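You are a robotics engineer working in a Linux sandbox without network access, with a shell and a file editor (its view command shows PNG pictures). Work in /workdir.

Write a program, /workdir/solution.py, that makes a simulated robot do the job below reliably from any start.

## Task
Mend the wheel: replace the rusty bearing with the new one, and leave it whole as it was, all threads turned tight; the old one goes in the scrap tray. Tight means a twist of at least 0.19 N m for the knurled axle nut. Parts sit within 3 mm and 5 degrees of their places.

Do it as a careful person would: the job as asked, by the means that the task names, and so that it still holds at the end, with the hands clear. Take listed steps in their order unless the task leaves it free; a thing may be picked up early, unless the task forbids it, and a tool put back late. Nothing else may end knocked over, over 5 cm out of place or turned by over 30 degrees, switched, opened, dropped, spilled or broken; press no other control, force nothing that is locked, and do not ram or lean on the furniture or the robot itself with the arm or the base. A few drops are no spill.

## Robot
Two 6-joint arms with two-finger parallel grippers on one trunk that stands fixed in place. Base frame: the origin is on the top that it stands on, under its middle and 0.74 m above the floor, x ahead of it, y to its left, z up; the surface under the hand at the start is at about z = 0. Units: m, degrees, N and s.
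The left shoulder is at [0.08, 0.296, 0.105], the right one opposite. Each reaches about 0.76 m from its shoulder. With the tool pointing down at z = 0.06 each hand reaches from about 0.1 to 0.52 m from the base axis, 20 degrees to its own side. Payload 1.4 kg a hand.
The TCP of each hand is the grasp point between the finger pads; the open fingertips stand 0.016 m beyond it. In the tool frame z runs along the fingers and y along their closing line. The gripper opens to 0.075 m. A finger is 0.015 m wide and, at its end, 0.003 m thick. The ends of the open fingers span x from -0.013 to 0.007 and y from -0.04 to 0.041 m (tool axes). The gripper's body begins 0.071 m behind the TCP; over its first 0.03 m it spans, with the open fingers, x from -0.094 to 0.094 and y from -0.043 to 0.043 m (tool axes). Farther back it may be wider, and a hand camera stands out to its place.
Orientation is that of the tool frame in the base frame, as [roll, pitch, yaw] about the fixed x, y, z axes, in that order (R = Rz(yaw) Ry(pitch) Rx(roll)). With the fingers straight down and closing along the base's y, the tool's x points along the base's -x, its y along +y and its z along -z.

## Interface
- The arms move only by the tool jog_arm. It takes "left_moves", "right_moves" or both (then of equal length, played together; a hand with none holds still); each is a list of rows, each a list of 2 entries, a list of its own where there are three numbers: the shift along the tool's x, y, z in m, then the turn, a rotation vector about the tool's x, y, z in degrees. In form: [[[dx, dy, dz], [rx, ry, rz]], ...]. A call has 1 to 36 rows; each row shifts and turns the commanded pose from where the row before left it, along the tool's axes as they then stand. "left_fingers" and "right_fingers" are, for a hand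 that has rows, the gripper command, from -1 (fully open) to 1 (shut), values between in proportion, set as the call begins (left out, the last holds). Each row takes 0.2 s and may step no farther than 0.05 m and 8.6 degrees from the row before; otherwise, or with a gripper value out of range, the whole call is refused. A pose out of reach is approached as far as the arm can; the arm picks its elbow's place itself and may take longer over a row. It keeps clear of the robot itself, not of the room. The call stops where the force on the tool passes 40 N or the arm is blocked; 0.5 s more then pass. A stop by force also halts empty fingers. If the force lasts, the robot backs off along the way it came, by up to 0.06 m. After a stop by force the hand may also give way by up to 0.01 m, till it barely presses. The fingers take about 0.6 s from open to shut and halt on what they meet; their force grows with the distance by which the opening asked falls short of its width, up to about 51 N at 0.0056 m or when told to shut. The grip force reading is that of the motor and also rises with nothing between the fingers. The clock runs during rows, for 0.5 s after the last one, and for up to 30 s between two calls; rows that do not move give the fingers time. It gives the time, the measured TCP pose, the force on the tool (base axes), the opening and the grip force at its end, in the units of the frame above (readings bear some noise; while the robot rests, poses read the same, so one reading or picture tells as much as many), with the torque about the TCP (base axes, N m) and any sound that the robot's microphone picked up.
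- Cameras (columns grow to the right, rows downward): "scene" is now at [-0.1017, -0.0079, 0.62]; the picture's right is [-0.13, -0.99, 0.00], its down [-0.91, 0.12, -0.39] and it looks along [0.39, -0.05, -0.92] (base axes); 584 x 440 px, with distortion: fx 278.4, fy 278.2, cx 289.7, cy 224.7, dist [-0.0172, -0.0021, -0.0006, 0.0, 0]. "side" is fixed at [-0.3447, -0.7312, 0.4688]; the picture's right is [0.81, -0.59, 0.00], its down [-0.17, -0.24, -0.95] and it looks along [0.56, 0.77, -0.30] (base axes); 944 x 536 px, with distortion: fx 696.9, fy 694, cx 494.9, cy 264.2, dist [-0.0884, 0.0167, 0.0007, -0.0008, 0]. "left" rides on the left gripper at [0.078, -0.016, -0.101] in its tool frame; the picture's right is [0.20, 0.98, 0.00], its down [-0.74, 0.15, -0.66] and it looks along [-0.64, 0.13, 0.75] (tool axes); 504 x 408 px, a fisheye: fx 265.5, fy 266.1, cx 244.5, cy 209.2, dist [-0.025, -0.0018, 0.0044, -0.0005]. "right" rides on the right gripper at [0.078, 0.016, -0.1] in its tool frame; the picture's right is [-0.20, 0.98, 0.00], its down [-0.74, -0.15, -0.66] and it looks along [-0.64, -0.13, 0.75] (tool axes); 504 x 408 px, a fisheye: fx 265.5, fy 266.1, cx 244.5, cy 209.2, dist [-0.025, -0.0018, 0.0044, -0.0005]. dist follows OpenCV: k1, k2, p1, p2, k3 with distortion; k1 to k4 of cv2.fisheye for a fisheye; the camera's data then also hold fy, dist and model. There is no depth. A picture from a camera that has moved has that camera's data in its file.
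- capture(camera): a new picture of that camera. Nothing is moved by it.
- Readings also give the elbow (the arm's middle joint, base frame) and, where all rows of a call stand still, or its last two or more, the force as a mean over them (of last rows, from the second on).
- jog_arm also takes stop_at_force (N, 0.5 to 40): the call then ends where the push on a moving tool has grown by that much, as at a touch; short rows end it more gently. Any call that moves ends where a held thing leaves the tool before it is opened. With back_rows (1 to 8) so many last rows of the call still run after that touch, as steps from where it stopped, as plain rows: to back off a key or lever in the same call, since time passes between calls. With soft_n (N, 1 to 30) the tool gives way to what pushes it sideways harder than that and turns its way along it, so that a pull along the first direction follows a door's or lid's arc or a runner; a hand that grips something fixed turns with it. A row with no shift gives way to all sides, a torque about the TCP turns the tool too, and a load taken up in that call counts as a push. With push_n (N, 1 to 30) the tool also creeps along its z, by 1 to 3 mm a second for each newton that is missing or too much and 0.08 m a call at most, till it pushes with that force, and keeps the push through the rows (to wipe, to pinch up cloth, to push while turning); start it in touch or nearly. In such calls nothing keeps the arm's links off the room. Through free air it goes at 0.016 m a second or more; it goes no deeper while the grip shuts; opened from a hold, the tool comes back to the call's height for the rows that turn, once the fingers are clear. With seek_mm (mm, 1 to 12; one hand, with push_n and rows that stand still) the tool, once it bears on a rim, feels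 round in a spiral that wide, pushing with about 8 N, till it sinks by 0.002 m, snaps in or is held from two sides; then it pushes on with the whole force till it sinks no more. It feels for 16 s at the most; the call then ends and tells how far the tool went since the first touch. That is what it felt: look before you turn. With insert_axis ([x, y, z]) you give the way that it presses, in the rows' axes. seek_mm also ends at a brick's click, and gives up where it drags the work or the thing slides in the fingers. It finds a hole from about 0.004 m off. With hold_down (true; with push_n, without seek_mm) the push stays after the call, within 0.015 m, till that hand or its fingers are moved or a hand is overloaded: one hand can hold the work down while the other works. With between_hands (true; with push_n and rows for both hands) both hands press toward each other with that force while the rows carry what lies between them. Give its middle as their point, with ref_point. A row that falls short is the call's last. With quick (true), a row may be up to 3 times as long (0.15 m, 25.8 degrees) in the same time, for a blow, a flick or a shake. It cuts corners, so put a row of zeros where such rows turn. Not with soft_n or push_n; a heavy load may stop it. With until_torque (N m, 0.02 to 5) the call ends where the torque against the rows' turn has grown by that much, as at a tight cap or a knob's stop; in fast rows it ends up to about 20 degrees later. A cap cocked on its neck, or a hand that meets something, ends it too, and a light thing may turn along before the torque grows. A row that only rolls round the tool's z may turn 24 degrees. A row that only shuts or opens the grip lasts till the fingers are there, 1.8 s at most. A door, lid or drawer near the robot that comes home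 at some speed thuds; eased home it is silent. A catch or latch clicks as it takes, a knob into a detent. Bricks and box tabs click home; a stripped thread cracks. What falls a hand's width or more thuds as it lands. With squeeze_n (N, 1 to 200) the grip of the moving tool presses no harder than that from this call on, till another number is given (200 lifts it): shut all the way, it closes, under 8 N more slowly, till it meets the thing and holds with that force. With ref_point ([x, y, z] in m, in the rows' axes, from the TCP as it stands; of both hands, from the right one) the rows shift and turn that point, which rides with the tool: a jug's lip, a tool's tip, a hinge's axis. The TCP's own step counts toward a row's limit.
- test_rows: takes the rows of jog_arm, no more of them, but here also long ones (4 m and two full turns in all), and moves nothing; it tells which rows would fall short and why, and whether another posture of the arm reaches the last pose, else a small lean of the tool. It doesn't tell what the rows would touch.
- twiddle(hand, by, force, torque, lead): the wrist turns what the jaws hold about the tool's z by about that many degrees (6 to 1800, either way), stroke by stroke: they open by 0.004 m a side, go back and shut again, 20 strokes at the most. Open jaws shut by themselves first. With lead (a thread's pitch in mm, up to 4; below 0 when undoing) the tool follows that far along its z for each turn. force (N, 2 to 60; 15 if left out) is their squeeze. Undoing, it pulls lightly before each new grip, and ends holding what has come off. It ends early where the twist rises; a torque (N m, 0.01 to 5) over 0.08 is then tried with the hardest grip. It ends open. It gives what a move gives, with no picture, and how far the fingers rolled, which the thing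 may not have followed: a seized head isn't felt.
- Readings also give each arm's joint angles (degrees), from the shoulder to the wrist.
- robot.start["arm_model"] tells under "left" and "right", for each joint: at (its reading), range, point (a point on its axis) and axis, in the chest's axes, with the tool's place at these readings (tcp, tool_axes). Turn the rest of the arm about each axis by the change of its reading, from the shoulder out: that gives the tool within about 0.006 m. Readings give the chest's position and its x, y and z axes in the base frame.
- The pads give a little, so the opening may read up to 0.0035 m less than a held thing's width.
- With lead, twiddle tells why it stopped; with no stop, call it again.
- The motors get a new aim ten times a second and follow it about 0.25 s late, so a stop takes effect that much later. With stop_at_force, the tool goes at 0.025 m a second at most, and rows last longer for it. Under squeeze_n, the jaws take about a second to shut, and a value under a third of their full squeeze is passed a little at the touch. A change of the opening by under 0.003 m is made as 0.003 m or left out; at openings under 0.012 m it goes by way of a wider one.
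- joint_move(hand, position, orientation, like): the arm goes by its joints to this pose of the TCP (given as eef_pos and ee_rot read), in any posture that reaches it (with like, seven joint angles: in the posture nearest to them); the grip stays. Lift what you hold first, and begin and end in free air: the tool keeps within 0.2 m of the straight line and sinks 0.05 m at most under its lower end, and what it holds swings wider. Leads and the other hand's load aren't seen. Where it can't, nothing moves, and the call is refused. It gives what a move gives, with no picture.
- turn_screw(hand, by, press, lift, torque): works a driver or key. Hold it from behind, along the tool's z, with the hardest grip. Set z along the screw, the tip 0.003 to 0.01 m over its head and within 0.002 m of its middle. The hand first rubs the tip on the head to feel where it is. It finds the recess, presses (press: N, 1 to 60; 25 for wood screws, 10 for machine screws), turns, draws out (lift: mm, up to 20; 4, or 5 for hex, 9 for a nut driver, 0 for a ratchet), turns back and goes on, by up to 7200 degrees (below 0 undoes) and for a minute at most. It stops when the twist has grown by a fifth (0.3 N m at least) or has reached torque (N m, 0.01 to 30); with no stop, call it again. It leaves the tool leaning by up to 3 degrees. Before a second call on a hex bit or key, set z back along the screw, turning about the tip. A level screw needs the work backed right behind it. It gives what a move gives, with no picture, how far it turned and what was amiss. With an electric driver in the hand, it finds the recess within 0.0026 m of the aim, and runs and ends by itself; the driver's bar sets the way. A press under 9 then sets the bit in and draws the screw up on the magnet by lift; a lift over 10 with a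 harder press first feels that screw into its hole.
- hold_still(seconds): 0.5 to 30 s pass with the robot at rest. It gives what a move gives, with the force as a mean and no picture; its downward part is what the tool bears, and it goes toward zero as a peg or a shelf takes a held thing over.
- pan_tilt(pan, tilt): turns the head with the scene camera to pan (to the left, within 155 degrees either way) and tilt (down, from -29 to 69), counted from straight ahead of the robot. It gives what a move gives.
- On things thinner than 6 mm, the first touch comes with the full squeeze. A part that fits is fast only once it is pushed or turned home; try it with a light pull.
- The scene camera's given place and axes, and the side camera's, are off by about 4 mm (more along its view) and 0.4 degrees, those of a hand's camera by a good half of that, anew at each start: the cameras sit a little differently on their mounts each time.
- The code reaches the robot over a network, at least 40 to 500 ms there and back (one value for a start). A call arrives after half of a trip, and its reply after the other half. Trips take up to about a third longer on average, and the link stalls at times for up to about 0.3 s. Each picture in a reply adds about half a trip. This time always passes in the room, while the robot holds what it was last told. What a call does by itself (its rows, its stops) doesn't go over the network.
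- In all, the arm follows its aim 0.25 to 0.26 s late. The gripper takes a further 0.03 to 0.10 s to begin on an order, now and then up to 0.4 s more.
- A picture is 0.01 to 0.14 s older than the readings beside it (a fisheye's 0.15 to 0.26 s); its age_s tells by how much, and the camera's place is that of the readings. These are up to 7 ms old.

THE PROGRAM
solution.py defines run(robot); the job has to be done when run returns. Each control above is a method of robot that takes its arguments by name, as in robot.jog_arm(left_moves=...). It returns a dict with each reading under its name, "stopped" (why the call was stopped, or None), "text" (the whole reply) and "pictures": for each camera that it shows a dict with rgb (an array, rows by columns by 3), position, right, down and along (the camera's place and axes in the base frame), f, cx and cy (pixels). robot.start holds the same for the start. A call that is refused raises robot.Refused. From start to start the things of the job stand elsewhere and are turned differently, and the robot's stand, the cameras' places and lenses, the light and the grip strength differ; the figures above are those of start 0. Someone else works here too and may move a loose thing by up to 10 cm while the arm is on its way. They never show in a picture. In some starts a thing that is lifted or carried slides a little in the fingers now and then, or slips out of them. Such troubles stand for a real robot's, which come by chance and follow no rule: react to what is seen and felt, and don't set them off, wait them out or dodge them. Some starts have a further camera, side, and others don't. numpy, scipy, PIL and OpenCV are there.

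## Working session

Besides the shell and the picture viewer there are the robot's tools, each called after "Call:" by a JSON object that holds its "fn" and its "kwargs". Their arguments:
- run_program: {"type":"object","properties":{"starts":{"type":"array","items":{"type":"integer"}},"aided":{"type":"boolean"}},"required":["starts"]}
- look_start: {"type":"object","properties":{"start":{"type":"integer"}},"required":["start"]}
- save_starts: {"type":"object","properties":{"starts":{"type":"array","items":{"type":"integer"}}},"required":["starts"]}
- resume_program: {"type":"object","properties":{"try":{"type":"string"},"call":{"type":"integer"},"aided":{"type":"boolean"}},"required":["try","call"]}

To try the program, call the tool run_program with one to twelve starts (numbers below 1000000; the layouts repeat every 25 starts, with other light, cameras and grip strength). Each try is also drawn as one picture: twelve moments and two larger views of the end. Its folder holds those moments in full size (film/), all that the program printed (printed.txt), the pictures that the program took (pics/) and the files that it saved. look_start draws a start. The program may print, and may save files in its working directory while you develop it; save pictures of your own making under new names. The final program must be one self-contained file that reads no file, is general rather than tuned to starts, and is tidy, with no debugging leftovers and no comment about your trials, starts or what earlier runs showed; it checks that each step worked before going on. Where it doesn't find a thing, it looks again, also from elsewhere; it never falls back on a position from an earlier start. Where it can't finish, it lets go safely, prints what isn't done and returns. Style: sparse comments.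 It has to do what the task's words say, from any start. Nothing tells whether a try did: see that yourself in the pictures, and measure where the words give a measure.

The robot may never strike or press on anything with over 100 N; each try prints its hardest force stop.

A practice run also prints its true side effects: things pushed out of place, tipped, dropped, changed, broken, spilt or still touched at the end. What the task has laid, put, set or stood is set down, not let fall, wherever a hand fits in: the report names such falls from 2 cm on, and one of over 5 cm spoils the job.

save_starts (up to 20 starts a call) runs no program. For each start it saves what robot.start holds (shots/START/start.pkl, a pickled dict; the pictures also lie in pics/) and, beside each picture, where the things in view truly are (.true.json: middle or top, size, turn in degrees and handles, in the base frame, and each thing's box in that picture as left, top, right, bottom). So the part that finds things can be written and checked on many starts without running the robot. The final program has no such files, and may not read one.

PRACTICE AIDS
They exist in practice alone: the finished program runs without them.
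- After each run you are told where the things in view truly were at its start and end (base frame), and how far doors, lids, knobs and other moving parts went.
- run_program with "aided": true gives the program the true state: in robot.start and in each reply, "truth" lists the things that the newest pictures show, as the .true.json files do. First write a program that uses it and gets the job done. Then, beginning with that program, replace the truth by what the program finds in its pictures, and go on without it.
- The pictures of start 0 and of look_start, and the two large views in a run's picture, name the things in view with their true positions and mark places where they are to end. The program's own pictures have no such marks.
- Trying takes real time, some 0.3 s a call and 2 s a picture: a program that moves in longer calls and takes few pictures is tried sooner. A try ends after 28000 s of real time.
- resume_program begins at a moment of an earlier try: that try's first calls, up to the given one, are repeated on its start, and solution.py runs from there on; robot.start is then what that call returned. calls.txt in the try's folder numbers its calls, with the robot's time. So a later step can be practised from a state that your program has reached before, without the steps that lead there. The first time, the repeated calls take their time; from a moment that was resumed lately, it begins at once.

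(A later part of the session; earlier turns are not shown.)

```bash
cd /workdir && cat src/c_see.py
```

```text
# Seeing

WOOD = np.array([0.16, -0.2])


def tint(rgb):
    return np.log((rgb[..., ::2] + 6) / (rgb[..., 1:2] + 6))


def balance(colour, true_tint):
    u, v = np.exp(np.clip(true_tint - tint(colour), -0.25, 0.25))
    return np.array([u, 1, v], np.float32)


def materials(rgb):
    """How much each colour is like each material."""
    (u, v), top = np.moveaxis(tint(rgb), -1, 0), rgb.max(-1)
    grey = ramp(u - v, 0.33, 0.15) * ramp(np.abs(u), 0.3, 0.15) * ramp(v - u, 0.45, 0.2)
    return np.stack([
        ramp(u + np.minimum(v, 0), 0.15, 0.45),
        ramp(top, 130, 70) * grey,
        ramp(top, 60, 120) * grey,
        ramp(v - u, 0.1, 0.45),
        ramp(v, -0.4, -0.7) * ramp(u + v, 0.1, -0.2),
        ramp(u, -0.14, -0.3) * ramp(v, 0.2, 0.05),
        ramp(u + v, -0.03, 0.06) * ramp(u, 0.0, 0.06) * ramp(u, 0.65, 0.45),
        0 * u], -1)


class View:
    def __init__(self, pic, gain=1.0):
        self.rgb = cv2.GaussianBlur(np.asarray(pic['rgb'], np.float32) * gain, (0, 0), 0.6)
        self.eye = np.array(pic['position'], float)
        self.R = Rotation.from_matrix(np.column_stack([pic['right'], pic['down'], pic['along']])).as_matrix()
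        self.f = np.array([pic['f'], pic.get('fy', pic['f'])])
        self.c = np.array([pic['cx'], pic['cy']])
        self.k = np.r_[pic.get('dist', []), np.zeros(5)][:5]
        self.fisheye = pic.get('model') == 'fisheye'
        self.hidden = np.zeros(self.rgb.shape[:2], np.uint8)

    def carry(self, p, R):
        self.eye, self.R = p + R @ self.eye, R @ self.R

    def distort(self, x):
        k, r2 = self.k, np.minimum((x ** 2).sum(-1, keepdims=True), 3.0)
        if self.fisheye:
            return x * (1 + r2 * (k[0] + r2 * (k[1] + r2 * (k[2] + r2 * k[3]))))
        p = k[[3, 2]]
        return x * (1 + r2 * (k[0] + r2 * (k[1] + r2 * k[4])) + 2 * (x @ p)[..., None]) + r2 * p

    def project(self, P):
        X = (P - self.eye) @ self.R
        if self.fisheye:
            r = norm(X[..., :2], axis=-1, keepdims=True) + 1e-12
            x = X[..., :2] / r * np.minimum(np.arctan2(r, X[..., 2:]), 1.6)
        else:
            x = X[..., :2] / np.maximum(X[..., 2:], 1e-3)
        return self.distort(x) * self.f + self.c

    def rays(self, uv):
        x = y = (uv - self.c) / self.f
        for _ in range(6):
            x = x + y - self.distort(x)
        t = norm(x, axis=-1, keepdims=True) + 1e-12
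        d = np.concatenate([x * np.sin(t) / t, np.cos(t)] if self.fisheye else [x, 1 + 0 * t], -1)
        return unit(d) @ self.R.T

    def sample(self, uv, image=None):
        u, v = np.moveaxis(uv.astype(np.float32), -1, 0)
        return cv2.remap(self.rgb if image is None else image, u, v, cv2.INTER_LINEAR, borderMode=cv2.BORDER_REPLICATE)

    def usable(self, uv):
        h, w = self.hidden.shape
        ok = (uv > 3).all(-1) & (uv < [w - 4, h - 4]).all(-1)
        if self.fisheye:
            ok &= norm((uv - self.c) / self.f, axis=-1) < 0.95
        ij = np.rint(uv * ok[..., None]).astype(int)
        return ok & (self.hidden[ij[..., 1], ij[..., 0]] == 0)

    def hide(self, P):
        hull = cv2.convexHull(np.rint(self.project(P)).astype(np.int32))
        cv2.fillConvexPoly(self.hidden, hull, 1)
        cv2.polylines(self.hidden, [hull], True, 1, 5)


def level_grid(half, step):
    a = step * np.arange(-int(half / step), int(half / step) + 1)
    return np.stack(np.meshgrid(a, a, [0.0], indexing='ij'), -1)[:, :, 0]


class Plan:
    """A picture redrawn from above, on the level of the point centre."""

    def __init__(self, view, centre, half, step):
        self.points, self.step = centre + level_grid(half, step), step
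        uv = view.project(self.points)
        self.rgb, self.seen = view.sample(uv), view.usable(uv).astype(np.float32)
        self.like = materials(self.rgb)

    def mean(self, values, mask):
        total, count = (cv2.filter2D(np.float32(x), -1, np.float32(mask), borderType=cv2.BORDER_CONSTANT)
                        for x in (values * self.seen, self.seen))
        return total / np.maximum(count, 0.6 * mask.sum())

    def match(self, labels):
        """How well a pattern of materials fits around each point."""
        kinds = np.unique(labels[labels < NONE])
        return np.mean([self.mean(self.like[..., m], labels == m) - self.mean(self.like[..., m], (labels != m) & (labels < OUTSIDE))
                        for m in kinds], axis=0)

    def rounds(self, shape, count=4):
        """The likeliest places of an upright shape, with their scores."""
        grid = level_grid(shape.radius + 0.012, self.step)
        t, labels = shape.cast(10 * UP, unit(grid.reshape(-1, 3) - 10 * UP))
        labels = np.where(np.isfinite(t), labels, NONE).reshape(grid.shape[:2])
        score, found = self.match(np.where(norm(grid, axis=-1) > shape.radius + 0.012, OUTSIDE, labels)), []
        for _ in range(count):
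            place = self.points.reshape(-1, 3)[score.argmax()]
            found.append((score.max(), place * LEVEL))
            score = np.where(norm(self.points - place, axis=-1) < 1.5 * shape.radius, -1, score)
        return found

    def oblong(self, material, half, band, yaws):
        """The best place and yaw of a rectangle; band is the other-coloured margin behind, ahead and at the sides."""
        grid, best = level_grid(norm(half) + 1.5 * max(band), self.step), (-1, None, None)
        for yaw in yaws:
            x, y = grid @ toward(yaw), np.abs(grid @ toward(yaw + 90))
            around = (x > -half[0] - band[0]) & (x < half[0] + band[1]) & (y < half[1] + band[2])
            score = self.match(np.where((np.abs(x) < half[0]) & (y < half[1]), material, np.where(around, NONE, OUTSIDE)))
            if score.max() > best[0]:
                best = score.max(), self.points.reshape(-1, 3)[score.argmax()] * LEVEL, yaw
        return best


def cast(view, bodies, uv):
    d = view.rays(uv)
    t, m = np.full(len(d), np.inf), np.full(len(d), NONE)
    for body in bodies:
        tb, mb = body.cast(view.eye, d)
        m, t = np.where(tb < t, mb, m), np.minimum(t, tb)
    return t, m


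def borders(view, body, others):
    """The body's visible borders: points, normals in the picture and the materials on both sides."""
    P, T = body.contour(view.eye, 3 * norm(body.centre - view.eye) / view.f[0])
    uv = view.project(P)
    n = unit(view.project(P + 1e-4 * T) - uv + 1e-12)[:, ::-1] * [1, -1]
    P, uv, n = (x[view.usable(uv)] for x in (P, uv, n))
    bodies = [body, *others]
    (ta, a), (tb, b) = (cast(view, bodies, uv + s * n) for s in (-0.15, 0.15))
    keep = (a != b) & (np.minimum(ta, tb) > norm(P - view.eye, axis=1) - 0.004)
    P, uv, n, a, b = (x[keep] for x in (P, uv, n, a, b))
    keep = (cast(view, bodies, uv - 2 * n)[1] == a) & (cast(view, bodies, uv + 2 * n)[1] == b)
    return [x[keep] for x in (P, n, a, b)]


def find_steps(view, uv, n, a, b, reach):
    """The offset along each normal to the best step from material a to b, and how clear that is."""
    t = np.arange(-reach - 3, reach + 3.25, 0.5)
    colour = view.sample(uv[:, None] + t[:, None] * n[:, None])
    like, row = materials(colour), np.arange(len(uv))
    side = like[row, :, a] - like[row, :, b]
    k = np.arange(6, len(t) - 6)
    step = sum(side[:, k - s] - side[:, k + s] for s in (2, 3, 4)) / np.where((a == NONE) | (b == NONE), 3, 4.5)[:, None]
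    root = np.sqrt(colour + 4)
    change = norm(root[:, 2:] - root[:, :-2], axis=2)
    best = (np.maximum(step, 0) * np.sqrt(change[:, k - 1]) * (1 - 0.5 * (t[k] / reach) ** 2)).argmax(1)
    profile = colour[row[:, None], k[best, None] + np.arange(-4, 5)]
    jump = profile[:, -1] - profile[:, 0]
    slope = np.maximum((np.diff(profile, axis=1) * jump[:, None]).sum(2), 0) ** 2 + 1e-9
    offset = t[k[best]] + slope @ (np.arange(-3.5, 4) * 0.5) / slope.sum(1)
    return offset, ramp(step[row, best], 0.1, 0.5) * ramp(norm(jump, axis=1), 6, 20)


def track(view, body, others=(), reaches=(12, 6, 3, 2, 2), loose=0.01, lean=4.0):
    """Fits the body's place and axis to the picture; returns the share of its borders that were found."""
    centre0, axis0 = body.centre, body.axis
    F = frame(axis0)[:, :2]
    prior = 1 / np.r_[[loose] * 3, [np.radians(lean)] * 2] ** 2
    TRACKS.append(trace(view, body, others, reaches, loose, lean))  #DEV
    for reach in reaches:
        P, n, a, b = borders(view, body, others)
        if len(P) < 12:
            return 0.0
        uv = view.project(P)
        offset, clear = find_steps(view, uv, n, a, b, reach)
        moves = [*np.eye(3)] + [np.cross(w, P - body.centre) for w in F.T]
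        J = np.column_stack([((view.project(P + 1e-5 * m) - uv) * n).sum(1) / 1e-5 for m in moves])
        drift = np.r_[body.centre - centre0, np.cross(axis0, body.axis) @ F]
        x = np.zeros(5)
        for scale in np.geomspace(reach, max(0.4, reach / 8), 8):
            w = clear / (1 + ((offset - J @ x) / scale) ** 2) ** 2 / max(1, scale) ** 2 * min(1, 100 / len(P))
            information = J.T @ (J * w[:, None]) + np.diag(prior)
            x = np.linalg.solve(information, J.T @ (w * offset) - prior * drift)
        centre = body.centre + x[:3]
        body.axis = unit(rotv(F @ x[3:]) @ body.axis)
        body.foot = centre - body.middle * body.axis
    T = np.eye(5)
    T[3:, 3:] = np.cross(F.T, body.axis).T[:2]
    body.spread = T @ np.linalg.inv(information) @ T.T
    view.last = (P, uv, n, a, b, offset, clear, offset - J @ x)  #DEV
    return float(np.mean(clear * (np.abs(offset - J @ x) < 1.0)))
```

```bash
cd /workdir && cat src/d_arm.py src/z_dev.py
```

```text
# The arms

STILL = [[0, 0, 0], [0, 0, 0]]
WIDEST = 0.075
STIFFNESS = np.array([80.0, 80, 80, 40, 10, 10])
LAG = np.array([0, 0, 0, 0.5, 0.5, 0.5])
PAD = np.array([-0.002, 0, 0.01])
# The hand in tool axes, in mm; a finger's y counts from its inner face.
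FINGER = np.array([(5, 0, 16), (5, 3, 16), (-4.4, 0, 16), (-4.4, 3, 16), (7, 0, -11), (7, 7, -11), (-28, 0, -11),
                   (-28, 7, -11), (7, 16, -32), (-46, 0, -32), (-46, 16, -32), (7, 25, -54), (-64, 25, -54),
                   (7, 0, -71), (7, 25, -71), (-79, 0, -71), (-79, 25, -71)]) / 1000
FINGERTIP = np.array([(6.9, 5.4, -6), (4.9, 3, 16), (4.9, 0, 16), (-4.4, 0, 16), (-18.2, 0, 0)]) / 1000
RAIL = np.array([(7, y, z) for y in (-50, 50) for z in (-64, -110)]) / 1000
HAND_BALLS = np.array([(*(34 * toward(a) + [-44, 0, -88]), 18) for a in range(0, 360, 45)]
                      + [(-44, 0, z, 45) for z in (-130, -180, -230)] + [(75, 0, -112, 32), (30, 0, -125, 20)]) / 1000


def pinch(part, tilt):
    """The part in tool axes, as a hand with that tilt should hold it."""
    axis = tool(0, tilt).T @ UP
    return part.body(PAD - part.grip * axis, axis)


def stand(hold, foot, R):
    """The tool pose near R that stands what is held upright on foot."""
    R = rotv(np.cross(R @ hold.axis, UP)) @ R
    return foot - R @ hold.foot, R


def eased(length, step):
    """Shares of a way, row by row, with a soft start and end."""
    n = int(np.ceil(length / step - 1e-6))
    paces = np.array([0.5] + [1] * (n - 1) + [0.4, 0.1] if n > 1 else [1])
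    return np.cumsum(paces) / paces.sum()


def on_finger(points, gap, side):
    return (points + [0, gap / 2, 0]) * [1, side, 1]


class Arm:
    """Poses are true ones: they come from the read joints plus offsets that the hand camera learns, site by site."""

    def __init__(self, robot, name):
        self.robot, self.name = robot, name
        self.chain = Chain(robot.start['arm_model'][name], np.array(robot.start['chest position']))
        self.base = self.chain.points[0] * LEVEL
        self.offset = np.radians([0, 0.5, 0.5, 1.0, 0, 0])
        self.spread = np.diag(np.radians([2.5, 1.2, 1.2, 2.5, 2.0, 2.0]) ** 2)
        self.site, self.sites = 'axle', {}
        self.friction = np.radians([[0.35, 0.7, 0.65, 0.6, 0.55, 0.46], [0.43, 1.0, 1.0, 0.5, 0.64, 0.54]])
        self.gain, self.camera_shift = 1.0, np.zeros(3)
        self.part = self.hold = None
        self.load, self.heard = 0.0, ''
        self.read(robot.start)
        self.aim = self.lead = self.learnt_at = self.q

    def read(self, reply):
        value = {key[len(self.name) + 1:]: np.array(v) for key, v in reply.items() if key.startswith(self.name + '_')}
        self.reading = value['eef_pos'], Rotation.from_euler('xyz', value['ee_rot'], degrees=True).as_matrix()
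        self.q = self.chain.inverse(*self.reading, np.radians(value['joint angles'])[self.chain.used])
        self.gap, self.twist = float(value['finger_gap']), value['moment'][2]
        self.heard += ' '.join(line for line in reply.get('text', '').split('\n') if 'heard' in line)
        self.reply = reply  #DEV

    @property
    def pose(self):
        return self.chain.forward(self.q + self.offset)[:2]

    @property
    def held(self):
        return self.hold.carried(*self.pose)

    def heading(self, p):
        return np.degrees(np.arctan2(p[1] - self.base[1], p[0] - self.base[0]))

    def perch(self, heading, radius=0.21):
        return self.base + radius * toward(heading) + 0.213 * UP, tool(heading, 14)

    def solve(self, pose, near=None):
        q = self.chain.inverse(*pose, self.chain.guess(*pose) if near is None else near + self.offset)
        return None if q is None else q - self.offset

    def slack(self, *poses):
        return min(self.chain.slack(self.solve(pose)) for pose in poses)

    def balls(self, pose, gap=None):
        """The hand, and what it holds unless a gap is given, as balls (x, y, z, radius)."""
        fingers = np.vstack([on_finger(FINGER, gap or self.gap, side) for side in (-1, 1)])
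        balls = [HAND_BALLS, np.c_[fingers, np.full(len(fingers), 0.001)]]
        if self.part and not gap:
            r = self.part.shape.height / 2
            ring = np.array([toward(a) for a in range(0, 360, 30)]) @ frame(self.hold.axis).T
            balls.append(np.c_[self.hold.at(r) + ring * (self.part.shape.radius - 0.8 * r), np.full(len(ring), r)])
        balls = np.vstack(balls)
        return np.c_[pose[0] + balls[:, :3] @ pose[1].T, balls[:, 3]]

    def anchor(self):
        """Makes the commanded pose a known one."""
        p, R = self.reading
        self.aim = self.lead = self.q
        angles = Rotation.from_matrix(R).as_euler('xyz', degrees=True)
        self.read(self.robot.joint_move(hand=self.name, position=p.tolist(), orientation=angles.tolist()))

    def jog(self, rows, opening=None, **options):
        """Returns whether the rows ran out, rather than ending on the torque asked for."""
        if opening is not None:
            options[self.name + '_fingers'] = float(np.clip(1 - 2 * opening / WIDEST, -1, 1))
        reply = self.robot.jog_arm(**{self.name + '_moves': rows}, **options)
        self.read(reply)
        stop = reply['stopped'] or ''
        note(self, reply)  #DEV
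        if stop or 'out of reach' in reply['text']:
            self.aim = self.lead = self.q
        if self.part and self.gap < self.part.width - 0.008:
            raise Slipped(f'the {self.part.name} slipped out')
        if (stop and 'torque grew' not in stop) or 'out of reach' in reply['text']:
            raise Trouble(stop or f'the {self.name} arm fell short')
        return not stop

    def fingers(self, opening):
        self.jog([STILL] * 2, opening)

    def rows_to(self, aim, scale):
        (p0, R0), (p, R) = self.chain.forward(self.aim)[:2], self.chain.forward(aim)[:2]
        shift, turn = R0.T @ (p - p0), np.degrees(logr(R0.T @ R))
        if norm(shift) > 0.049 * scale or norm(turn) > 8.5 * scale:
            return self.rows_to((self.aim + aim) / 2, scale) + self.rows_to(aim, scale)
        self.aim = aim
        return [[shift.tolist(), turn.tolist()]]

    def drive(self, path, push=0.0, free=False, **options):
        """Follows joint positions; the aims lead by the joints' friction, lag and sag. Free moves teach the friction."""
        if any(self.chain.slack(q) < -4 for q in path):
            raise Trouble(f'the {self.name} arm cannot reach that far')
        rows, last, way = [], self.q, np.zeros(6)
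        for q in [*path, path[-1]]:
            step = q - last
            moving = np.abs(step) > np.radians(0.025)
            way = np.where(moving, step + way * (way * step > 0), way)
            last = np.where(moving, q, last)
            self.lead = np.where(moving, q + np.where(step > 0, self.friction[0], -self.friction[1]), self.lead)
            sag = self.chain.forward(q)[2][2] * (self.load - push) / STIFFNESS
            aim = np.clip(self.lead + sag + LAG * step, self.chain.low + 0.003, self.chain.high - 0.003)
            rows += self.rows_to(aim, 3 if options.get('quick') else 1)
        rows.append(STILL)
        finished = all(self.jog(rows[i:i + 36], **options) for i in range(0, len(rows), 36))
        if free and not self.load:
            short = np.clip(path[-1] - self.q, -0.01, 0.01) * 0.25
            self.friction = np.clip(self.friction + [short * (way > 0.01), -short * (way < -0.01)], 0.003, 0.028)
        return finished

    def follow(self, poses, **options):
        path = [self.q]
        for pose in poses:
            path.append(self.solve(pose, path[-1]))
            if path[-1] is None:
                raise Trouble(f'the {self.name} arm cannot reach that far')
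        return self.drive(path[1:], **options)

    def move(self, pose, step=0.015, **options):
        (p0, R0), (p, R) = self.pose, pose
        turn = logr(R0.T @ R)
        shares = eased(max(norm(p - p0) / step, np.degrees(norm(turn)) / 4), 1)
        return self.follow([(p0 + s * (p - p0), R0 @ rotv(s * turn)) for s in shares], **options)

    def rise(self, height, **options):
        """Goes straight up, as far toward that height of the TCP as the arm reaches."""
        p, R = self.pose
        for z in np.arange(height, p[2], -0.01):
            if self.chain.slack(self.solve((p * LEVEL + z * UP, R), self.q)) > 1:
                return self.move((p * LEVEL + z * UP, R), **options)

    def let_go(self, opening):
        self.part = self.hold = None
        self.load, self.lead = 0.0, self.q
        self.jog(self.rows_to(self.q, 1))
        self.fingers(opening)

    def hand_view(self, pic):
        """The picture with its camera in tool axes."""
        view, (p, R) = View(pic, self.gain), self.reading
        view.carry(self.camera_shift - R.T @ p, R.T)
        return view

    def glance(self):
        return self.hand_view(self.robot.capture(camera=self.name)['pictures'][self.name])

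    def look(self):
        view = self.glance()
        for side in (-1, 1):
            finger = on_finger(FINGER, self.gap, side)
            view.hide(finger[:8])
            view.hide(finger[4:])
        view.hide(RAIL)
        view.carry(*self.pose)
        return view

    def check_camera(self, views):
        """Learns from the open grey fingers where the camera really sits, and its colour cast."""
        view, steps = views[-1], np.arange(-13, 13.1, 0.25)
        shifts = np.stack(np.meshgrid(steps, steps), -1).reshape(-1, 2)
        glow = np.mean([np.log(np.maximum(v.rgb[..., 0] - 0.5 * v.rgb[..., 2], 0) + 15) for v in views], axis=0)
        found, slopes, backs = [], [], []
        for side in (-1, 1):
            corners, counts = on_finger(FINGERTIP, self.gap, side), (14, 3, 4, 12)
            T = np.repeat(np.diff(corners, axis=0), counts, axis=0)
            P = np.repeat(corners[:-1], counts, axis=0) + T * np.concatenate([(np.arange(n) + 0.5) / n for n in counts])[:, None]
            uv = view.project(P)
            n = unit(view.project(P + 0.01 * T) - uv)[:, ::-1] * [-side, side]
            outside, inside = (view.sample(uv + shifts[:, None] + s * n, glow) for s in (1, -1))
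            found.append(shifts[np.clip(outside - inside, -0.3, 0.5).mean(1).argmax()])
            tip = on_finger(np.array([0.004, 0.001, 0.01]), self.gap, side)
            slopes.append((view.project(tip + 1e-5 * np.eye(3)) - view.project(tip)).T / 1e-5)
            backs += [on_finger(np.array([0.007, y, z]), self.gap, side) for y in (0.008, 0.014) for z in (-0.04, -0.05, -0.06)]
        J, found = np.vstack(slopes), np.concatenate(found)
        shift = np.linalg.lstsq(J, found, rcond=None)[0]
        log(self.name, 'camera', shift * 1000, 'res %.2f' % np.abs(J @ shift - found).max())  #DEV
        if np.abs(J @ shift - found).max() < 1.5:
            self.camera_shift = -shift
        greys = [v.sample(view.project(np.array([backs])))[0] for v in views]
        self.gain = balance(np.median(np.vstack(greys), axis=0), 0.0)

    def work_at(self, site):
        if site != self.site:
            self.sites[self.site] = self.offset, self.spread, self.learnt_at
            self.offset, self.spread, self.learnt_at = self.sites.get(site, self.sites[self.site])
            self.site = site

    def learn(self, seen, known, play=0.0002):
        """Shifts the offsets so that what was seen lies where it is known to be, within play; returns it in that place."""
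        gone = np.degrees(np.abs(self.q - self.learnt_at))
        spread = self.spread + np.diag(np.radians(0.05 + 0.1 * np.tanh(gone) + 0.008 * gone.max()) ** 2)
        noise = seen.spread + np.diag(np.square([play, play, 0.0002, 0.003, 0.003]))
        seen, start = seen.within(*self.pose), self.offset
        for _ in range(3):
            p, R, J = self.chain.forward(self.q + self.offset)
            body = seen.carried(p, R)
            H = np.vstack([J[:3] + np.cross(J[3:].T, body.centre - p).T, np.cross(J[3:].T, body.axis).T[:2]])
            miss = np.r_[known.centre - body.centre, (known.axis - body.axis)[:2]]
            K = spread @ H.T @ np.linalg.inv(H @ spread @ H.T + noise)
            self.offset = start + K @ (miss + H @ (self.offset - start))
        self.spread, self.learnt_at = (np.eye(6) - K @ H) @ spread, self.q
        return seen.carried(*self.pose)




import pickle, time, base64
np.set_printoptions(precision=1, suppress=True, linewidth=220)
DEV = dict(calls=0, pics=0, clock=0.0, truth=[], t0=time.time(), resume=__RESUME__, model=__MODEL__, stop=__STOP__)
TRACKS = []
NAMES = {'rusty bearing': 'rusty', 'new bearing': 'bearing', 'outer bearing': 'bearing', 'wheel': 'sack truck wheel', 'collar': 'spacer', 'nut': 'knurled', 'cap': 'hub cap'}
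PARTS = {p.name: p for p in (RUSTY, SPARE, WHEEL, OUTER, COLLAR, NUT, CAP)}
SHAPES = {id(p.shape): p.name for p in PARTS.values()}
SHAPES.update({id(AXLE): 'axle', id(STAND): 'stand'})


def log(*a):
    print('%4.0f' % DEV['clock'], *a)


def log_fit(tag, q, seen, known):
    log('  fit', tag, 'q=%.2f' % q, (seen.centre - known.centre) * 1000, np.degrees((seen.axis - known.axis)[:2]), 'pic', DEV['pics'])


def note(arm, reply):
    extra = [l for l in reply['text'].split('\n') if not l.startswith(('left_', 'right_', 'chest', 'head', 'clock')) and 'allow a turn' not in l and l.strip()]
    if extra: log('  !!', *extra, 'gap %.1f' % (arm.gap * 1000))
    if arm.part and abs(arm.gap - DEV.get('gap', 0)) > 0.0005 and DEV.get('part') is arm.part: log('  gap change %.1f -> %.1f' % (DEV['gap'] * 1000, arm.gap * 1000), reply[arm.name + '_grasp_force'])
    DEV['gap'], DEV['part'] = arm.gap, arm.part


def true_place(arm, part):
    if not DEV['truth']: return ''
    arm.robot.capture(camera=arm.name)
    T = [t for t in DEV['truth'] if t['name'].startswith(NAMES[part.name]) and 'centre' in t]
    if not T: return 'TRUE ?'
    t = min(T, key=lambda t: norm(np.array(t['centre']) - arm.pose[0]))
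    return 'TRUE %s t%s y%.0f' % (((np.array(t['centre']) - part.shape.height / 2 * UP) * 1000).round().astype(int), t['tilt'], t['yaw'])


def pack(b):
    return [(SHAPES[id(s)], z) for s, z in b.shapes], b.foot.copy(), b.axis.copy()


def trace(view, body, others, reaches, loose, lean):
    return dict(pic=DEV['pics'], eye=view.eye, R=view.R, hidden=np.packbits(view.hidden), gain=DEV.get('gain'), body=pack(body), others=[pack(o) for o in others], args=(reaches, loose, lean), truth=DEV['truth'])


class Spy:
    def __init__(self, robot):
        self.robot, self.Refused = robot, robot.Refused
        self.start = dict(robot.start)
        self.start.setdefault('arm_model', DEV['model'])

    def __getattr__(self, name):
        def call(**k):
            r = getattr(self.robot, name)(**k)
            DEV['calls'] += 1; DEV['pics'] += len(r.get('pictures') or {}); DEV['clock'] = r.get('clock', DEV['clock'])
            if r.get('pictures') and 'truth' in r: DEV['truth'] = r['truth']
            if name == 'capture' and k['camera'] in ('left', 'right'): DEV['gain'] = getattr(DEV['job'], k['camera']).gain
            return r
        return call


def dump():
    import zlib
    open('tracks.pkl', 'wb').write(zlib.compress(pickle.dumps(TRACKS)))


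def skip_step(job, i, name):
    DEV['job'] = job
    keys = ('offset', 'spread', 'site', 'sites', 'friction', 'gain', 'camera_shift', 'aim', 'lead', 'learnt_at')
    if DEV['resume']:
        s = pickle.loads(base64.b64decode(DEV['resume']))
        if i < s['step']: return True
        DEV['resume'] = None; DEV['calls'] = s['calls']
        for arm in (job.left, job.right): arm.__dict__.update(s[arm.name])
        job.__dict__.update(s['job']); job.stack = [PARTS[n] for n in s['stack']]; job.place = {PARTS[n]: f for n, f in s['place'].items()}
        if s['floor'] is not None:
            plan = Plan.__new__(Plan); centre, plan.step, seen, bare = s['floor']; plan.points = centre + level_grid(0.35, plan.step); plan.seen = np.float32(seen); job.floor = plan, bare
    if DEV['stop'] is not None and i >= DEV['stop']: return True
    s = dict(step=i, calls=DEV['calls'], stack=[p.name for p in job.stack], place={p.name: f for p, f in job.place.items()},
             job={k: v for k, v in job.__dict__.items() if k not in ('robot', 'left', 'right', 'stack', 'place', 'floor')},
             floor=job.floor and (job.floor[0].points.mean((0, 1)), job.floor[0].step, job.floor[0].seen > 0, job.floor[1]))
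    for arm in (job.left, job.right): s[arm.name] = {k: arm.__dict__[k] for k in keys}
    pickle.dump(s, open('ck%02d.pkl' % i, 'wb')); dump()
    log('=== step', i, name, 'call', DEV['calls'], 'real %.0f' % (time.time() - DEV['t0']))
    return False


_run = run


def run(robot):
    try:
        _run(Spy(robot))
    finally:
        dump()
        for arm in (DEV['job'].left, DEV['job'].right): print('friction', arm.name, (np.degrees(arm.friction) * 10).round().astype(int).tolist())
```

```bash
cd /workdir && sed -n 1,330p src/e_job.py
```

```text
# The job

CLEAR = 0.16
THREAD_TOP = 0.128
FOUND = 0.42


class Job:
    def __init__(self, robot):
        self.robot = robot
        self.left, self.right = Arm(robot, 'left'), Arm(robot, 'right')
        self.stack = [RUSTY, WHEEL, OUTER, COLLAR, NUT, CAP]
        self.place = {}
        self.axle = self.tray = self.leaflet = self.floor = None
        self.tilt, self.posture = {}, {}
        self.stroke, self.scene_gain = 0, 1.0

    # Keeping clear

    def clearance(self, balls, skip=()):
        """The least distance of the balls from the things around; these are upright, rounded boxes."""
        blocks = [(0 * UP, 0, (0, 0), 0.053, 0.06), (0 * UP, 0, (0, 0), 0.03, 0.7)]
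        blocks += [(arm.base, 0, (0, 0), 0.057, 0.16) for arm in (self.left, self.right)]
        blocks += [(foot, 0, (0, 0), part.shape.radius, foot[2] + part.shape.height)
                   for part, foot in self.place.items() if part not in skip]
        if self.axle is not None and AXLE not in skip:
            blocks += [(self.axle, 0, (0, 0), 0.07, 0.008), (self.axle, 0, (0, 0), 0.012, AXLE.height)]
        if self.tray:
            middle, yaw = self.tray
            blocks += [(middle + TRAY_HALF[i % 2] * toward(yaw + 90 * i), yaw + 90 * i, (0, TRAY_HALF[1 - i % 2]), 0.005, TRAY_RIM)
                       for i in range(4)]
        P, distances = balls[:, :3], [self.off_leaflet(balls[:, :3]) - 0.012]
        for middle, yaw, half, radius, top in blocks:
            beside = norm(np.maximum(np.abs((P - middle) @ np.c_[toward(yaw), toward(yaw + 90)]) - half, 0), axis=1) - radius
            above = P[:, 2] - top
            distances.append(np.hypot(np.maximum(beside, 0), np.maximum(above, 0)) + np.minimum(np.maximum(beside, above), 0))
        return (np.min(distances, axis=0) - balls[:, 3]).min()

    def off_leaflet(self, P):
        if not self.leaflet:
            return np.ones(len(P))
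        edge, yaw = self.leaflet
        behind, along, z = (P - edge) @ toward(yaw), (P - edge) @ toward(yaw + 90), P[:, 2]
        ahead = z * np.cos(LEAFLET_SLOPE) - behind * np.sin(LEAFLET_SLOPE)
        return np.max([ahead, np.abs(along) - LEAFLET_HALF, z - LEAFLET_TOP, behind - LEAFLET_DEPTH], axis=0)

    def travel(self, arm, pose, **options):
        """Goes to a pose by the first way that keeps clear of everything, else by the clearest."""
        goal = arm.solve(pose)
        if arm.chain.slack(goal) < 0:
            raise Trouble(f'the {arm.name} arm cannot reach that far')
        a, b = arm.heading(arm.pose[0]), arm.heading(pose[0])
        routes = [[]] + [[arm.solve(arm.perch(h, r)) for h in headings]
                         for headings in ([(a + b) / 2], [a], [b], [a, b]) for r in (0.21, 0.17, 0.26)]
        best = -np.inf, None
        for route in routes:
            corners = np.array([arm.q, *route, goal])
            far = np.r_[0, np.cumsum(np.abs(np.diff(corners, axis=0)).max(1) + 1e-6)]
            path = np.array([np.interp(far[-1] * eased(np.degrees(far[-1]), 5.5), far, joint) for joint in corners.T]).T
            balls = [arm.balls(arm.chain.forward(q + arm.offset)[:2]) for q in (arm.q, *path)]
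            room = [min(self.clearance(b), (b[:, 2] - b[:, 3]).min() - 0.02) for b in balls]
            if min(room) > best[0]:
                best = min(room), path
            if min(room) > min(0.022, room[0], room[-1]) - 0.003:
                break
        log('travel', arm.name, pose[0] * 1000, 'vias', len(route), 'room %.0f' % (best[0] * 1000))  #DEV
        arm.drive(list(best[1]), free=True, **options)

    def rest(self, arm):
        self.travel(arm, arm.perch(60 if arm is self.left else 0))

    def best_hand(self, arm, hold, foot, tilt, opening, lift, skip=(), yaws=range(-130, 131, 10)):
        """The orientation in which the hand has most room there and can rise by lift; with that room."""
        best = -np.inf, None, None
        for yaw in yaws:
            R = tool(arm.heading(foot) + yaw, tilt)
            low, high = (stand(hold, foot + z * UP, R) for z in (0, lift))
            slack = arm.slack(low, high)
            if slack > 2:
                room = min(self.clearance(arm.balls(pose, opening), skip) for pose in (low, high))
                score = min(room, 0.025) + 0.0004 * min(slack, 12) - 0.00002 * abs(yaw)
                best = max(best, (score, room, R), key=lambda option: option[0])
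        if best[2] is None:
            raise Trouble(f'the {arm.name} hand cannot get to {foot.round(2)}')
        return best[1:]

    # Finding things

    def overview(self, pan=0):
        self.robot.pan_tilt(pan=pan, tilt=66)
        pic = self.robot.capture(camera='scene')['pictures']['scene']
        table = Plan(View(pic), 0.2 * toward(pan), 0.25, 0.01)
        return View(pic, balance(np.median(table.rgb[table.seen > 0], axis=0), WOOD))

    def survey(self):
        for pan in (0, -30, 30):
            view = self.overview(pan)
            score, foot = Plan(view, 0.25 * toward(pan) + 0.09 * UP, 0.45, 0.002).rounds(WHEEL.shape, 1)[0]
            if score > 0.45 and self.axle is None:
                self.axle = foot
            self.see_tray(view, 0.25 * toward(pan), 0.55)
            if self.axle is not None and self.tray:
                break
        else:
            raise Trouble('the wheel and the scrap tray were not both found')
        self.place = {part: self.axle + part.seat * UP for part in self.stack}
        behind = Plan(view, np.array([self.axle[0] + 0.52, self.axle[1], 0]), 0.5, 0.005)
        score, middle, yaw = behind.oblong(STEEL, (0.015, LEAFLET_HALF), (0.03, 0, 0.03), range(-44, 45, 2))
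        if score > 0.45:
            self.leaflet = middle - 0.015 * toward(yaw), yaw
        for foot in self.candidates(view, SPARE, self.axle, 0.5)[:1]:
            self.place[SPARE] = foot
        log('survey', self.axle * 1000, self.tray, self.leaflet, self.place.get(SPARE))  #DEV

    def see_tray(self, view, near, half):
        plan = Plan(view, near * LEVEL + 0.034 * UP, half, 0.004)
        score, middle, yaw = plan.oblong(GOLD, TRAY_HALF, (0.02,) * 3, range(0, 180, 6))
        log('  tray %.2f' % score, middle * 1000, yaw)  #DEV
        if score > 0.4:
            self.tray = middle, yaw
        return score > 0.4

    def in_tray(self, foot):
        middle, yaw = self.tray
        return (np.abs((foot - middle) @ np.c_[toward(yaw), toward(yaw + 90)]) < TRAY_HALF - 0.005).all()

    def candidates(self, view, part, near, half):
        """Places on the table that look like the part and are not taken by something else."""
        plan = Plan(view, near * LEVEL + 0.85 * part.shape.height * UP, half, 0.002)
        others = [foot * LEVEL for other, foot in self.place.items() if other is not part] + [self.axle]
        return [foot for score, foot in plan.rounds(part.shape, 5)
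                if score > 0.12 and norm(foot - others, axis=1).min() > 0.025 and self.off_leaflet(foot[None])[0] > 0]

    def assembly(self, without=None):
        shapes = [(part.shape, self.place[part][2]) for part in self.stack if part is not without]
        return Body([(AXLE, 0.0)] + shapes, self.axle)

    def surroundings(self, arm):
        return [Body([(STAND, 0.0)], self.axle)] + ([arm.held] if arm.part else [])

    def sight_axle(self, arm, wide=False):
        """Corrects the arm by what is on the axle."""
        view, seen = arm.look(), self.assembly()
        if wide:
            seen.foot = Plan(view, self.axle + 0.09 * UP, 0.16, 0.002).rounds(WHEEL.shape, 1)[0][1]
        quality = track(view, seen, self.surroundings(arm), reaches=(24, 12, 6, 3, 2, 2)[0 if wide else 1:], lean=6)
        log_fit('axle', quality, seen, self.assembly())  #DEV
        if quality > FOUND:
            arm.learn(seen, self.assembly())
        return quality > FOUND

    def sight_on_axle(self, arm, part, heights):
        """Looks for the part at about these heights on the axle; notes where it is."""
        view, below = arm.look(), self.assembly(without=part)
        for z in heights:
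            seen, base = part.body(self.axle + z * UP), self.assembly(without=part)
            if WHEEL in self.stack and part is not WHEEL and track(view, base, [seen]) > FOUND:
                log_fit('base', 1, base, below)  #DEV
                seen = part.body(base.at(z), base.axis)
            else:
                base = below
            quality = track(view, seen, [base, *self.surroundings(arm)], loose=0.004, lean=2)
            foot = frame(base.axis).T @ (seen.centre - base.foot) - seen.middle * UP
            log('  on axle', part.name, 'q=%.2f' % quality, foot * 1000, 'seat', part.seat * 1000, 'lean %.1f' % seen.lean)  #DEV
            if quality > FOUND and norm(foot[:2]) < 0.007:
                if abs(foot[2] - part.seat) < (0.0025 if base is not below else 0.004):
                    foot = part.seat * UP
                self.place[part] = self.axle + max(foot[2], part.seat) * UP
                if part not in self.stack:
                    self.stack.append(part)
                return True
        return False

    def sight_loose(self, arm, part, near):
        """Looks for the part on the table; notes where it is, and corrects the arm's height and lean by it."""
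        view = arm.look()
        for foot in sorted(self.candidates(view, part, near, 0.22)[:3], key=lambda foot: norm(foot - near) > 0.03):
            level = TRAY_FLOOR * self.in_tray(foot)
            seen = part.body(foot + level * UP)
            quality = track(view, seen, lean=3)
            log_fit(part.name, quality, seen, part.body(near))  #DEV
            if quality > FOUND and abs(seen.foot[2]) < 0.025 and seen.lean < 12:
                seen = arm.learn(seen, part.body(seen.centre * LEVEL + level * UP), play=0.1)
                self.place[part] = seen.centre * LEVEL + level * UP
                return True
        return False

    def search(self, arm, part, near):
        """Looks for a part that is not where it was thought to be, from more and more places."""
        if part in self.stack:
            self.stack.remove(part)
        self.place.pop(part, None)
        if norm((near - self.axle)[:2]) < 0.09 and part.seat >= max([0] + [other.seat for other in self.stack]):
            self.over_axle(arm)
            if self.sight_on_axle(arm, part, (part.seat, part.seat + 0.008, 0.112, THREAD_TOP)):
                return
        arm.work_at('table')
        if self.peer(arm, part, near):
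            return
        self.rest(arm)
        spots = self.candidates(self.overview(arm.heading(near) * 0.4), part, near, 0.45)[:3]
        for spot in spots + [near + r * toward(a) for r in (0.14, 0.28) for a in range(0, 360, 60)]:
            if self.peer(arm, part, spot):
                return
        raise Trouble(f'the {part.name} was not found')

    def peer(self, arm, part, spot):
        heading, radius = arm.heading(spot), np.clip(norm((spot - arm.base)[:2]), 0.17, 0.4)
        for z, tilt in ((0.11, 5), (0.15, 10), (0.2, 20)):
            pose = arm.base + radius * toward(heading) + z * UP, tool(heading, tilt)
            if abs(heading) < 125 and pose[0][1] > -0.42 and arm.slack(pose) > 2 and self.clearance(arm.balls(pose)) > 0.025:
                self.travel(arm, pose)
                return self.sight_loose(arm, part, spot * LEVEL)
        return False

    def parking_spot(self, arm, part):
        """The nearest bare piece of table that leaves room for the part and the hand."""
        plan, bare = self.floor
        reach = part.shape.radius + 0.02
        share = plan.mean(bare, norm(level_grid(reach, plan.step), axis=-1) < reach).ravel()
        best = -np.inf, None
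        for heading in range(20, 116, 5):
            for radius in (0.24, 0.27, 0.3, 0.21, 0.33):
                foot = arm.base + radius * toward(heading)
                hand = arm.balls(stand(arm.hold, foot, tool(heading, self.tilt[arm.name])), part.opening)
                room = min(self.clearance(hand) - 0.025, self.clearance(np.r_[foot, part.shape.radius][None]) - 0.04)
                score = min(room, 0) + 0.1 * min(share[norm(plan.points - foot, axis=-1).argmin()] - 0.97, 0)
                if score >= 0:
                    return foot
                best = max(best, (score, foot), key=lambda option: option[0])
        return best[1]

    # Taking and putting

    def at_axle(self, arm, hold, z, turn=0.0):
        return stand(hold, self.axle + z * UP, rotv(np.radians(turn) * UP) @ self.posture[arm.name])

    def over_axle(self, arm, **options):
        arm.work_at('axle')
        tips = max([AXLE.height] + [self.place[part][2] + part.shape.height for part in self.stack]) + 0.02
        hold, z = (arm.hold, CLEAR) if arm.part else (pinch(COLLAR, self.tilt[arm.name]), tips)
        self.travel(arm, self.at_axle(arm, hold, z), **options)

    def close_on(self, arm, part, foot):
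        """Shuts the fingers on the part; a wrong width shows that they missed it."""
        arm.fingers(0)
        log('  grip', part.name, 'gap %.1f' % (arm.gap * 1000), arm.reply[arm.name + '_grasp_force'], true_place(arm, part))  #DEV
        if abs(arm.gap - part.width) > 0.004:
            arm.fingers(part.opening)
            return False
        hold = part.body(foot).within(*arm.pose)
        axis = unit(hold.axis * [1, 0, 1])
        arm.part, arm.hold = part, part.body(hold.at(part.grip) * [1, 0, 1] - part.grip * axis, axis)
        return True

    def check_hold(self, arm):
        """Looks whether the part has shifted in the fingers."""
        seen = arm.held
        quality = track(arm.look(), seen, reaches=(12, 6, 3, 2, 2), loose=0.004, lean=4)
        log_fit('hold', quality, seen.within(*arm.pose), arm.hold)  #DEV
        if quality > FOUND:
            sure = 1 / (1 + np.degrees(np.sqrt(seen.spread[3, 3] + seen.spread[4, 4])) ** 2 / 4)
            seen = seen.within(*arm.pose)
            turned = np.degrees(norm(seen.axis - arm.hold.axis))
            axis = unit((arm.hold.axis + (1 if turned > 6 else sure) * (seen.axis - arm.hold.axis)) * [1, 0, 1])
            arm.hold = arm.part.body(seen.centre - seen.middle * axis, axis)

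    def take_off(self, arm, part):
        hold = pinch(part, self.tilt[arm.name])
        self.over_axle(arm, opening=WIDEST)
        if not self.sight_axle(arm) or not self.sight_on_axle(arm, part, (self.place[part][2], THREAD_TOP, 0.112)):
            return self.search(arm, part, self.axle)
        z = self.place[part][2]
        arm.move(self.at_axle(arm, hold, z + 0.022), step=0.012, free=True)
        self.sight_axle(arm)
        for higher in (0, 0.003, -0.003):
            arm.move(self.at_axle(arm, hold, z + higher), step=0.006, opening=part.opening)
            if self.close_on(arm, part, self.place[part]):
                break
        else:
            raise Trouble(f'the fingers missed the {part.name}')
        if part is NUT:
            self.unscrew(arm, hold)
        arm.load = part.weight
        self.stack.remove(part)
        del self.place[part]
        arm.move(self.at_axle(arm, arm.hold, CLEAR), step=0.008)
        if arm.held.foot[2] < AXLE.height + 0.003:
            raise Trouble(f'the {part.name} is stuck on the axle')

    def pick_up(self, arm, part):
        arm.work_at('table')
        tilt, was = self.tilt[arm.name], self.place[part]
        hold = pinch(part, tilt)
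        room, R = self.best_hand(arm, hold, was, tilt, part.opening, 0.07, [part])
        log('pick up', part.name, 'room %.0f' % (room * 1000))  #DEV
        self.travel(arm, stand(hold, was + 0.07 * UP, R), opening=WIDEST)
        if not self.sight_loose(arm, part, was):
            return self.search(arm, part, was)
        if norm(self.place[part] - was) > 0.025:
            return
        was = self.place[part]
        arm.move(stand(hold, was + 0.028 * UP, R), free=True)
        if not self.sight_loose(arm, part, was) or norm(self.place[part] - was) > 0.012:
            return arm.rise(0.1)
        arm.move(stand(hold, self.place[part], R), step=0.007, opening=part.opening)
        if self.close_on(arm, part, self.place[part]):
            arm.load = part.weight
            del self.place[part]
        arm.rise(0.11, step=0.012)

    def take(self, arm, part):
        for _ in range(6):
            if part not in self.place:
                self.search(arm, part, (self.axle + arm.base) / 2)
            (self.take_off if part in self.stack else self.pick_up)(arm, part)
            if arm.part:
                return self.check_hold(arm)
        raise Trouble(f'the {part.name} could not be picked up')

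    def set_down(self, arm, hold, foot, R, opening):
        arm.move(stand(hold, foot + 0.014 * UP, R), step=0.012, free=True)
        for depth in (0.004, 0.009, 0.014, 0.019, 0.024):
            pose = stand(hold, foot - depth * UP, R)
            arm.move(pose, step=0.004)
            if arm.pose[0][2] - pose[0][2] > 0.004:
                break
        log('  set down', arm.held.foot * 1000, 'depth', depth, true_place(arm, arm.part))  #DEV
        self.place[arm.part] = arm.held.centre * LEVEL + foot[2] * UP
        arm.let_go(opening)
```

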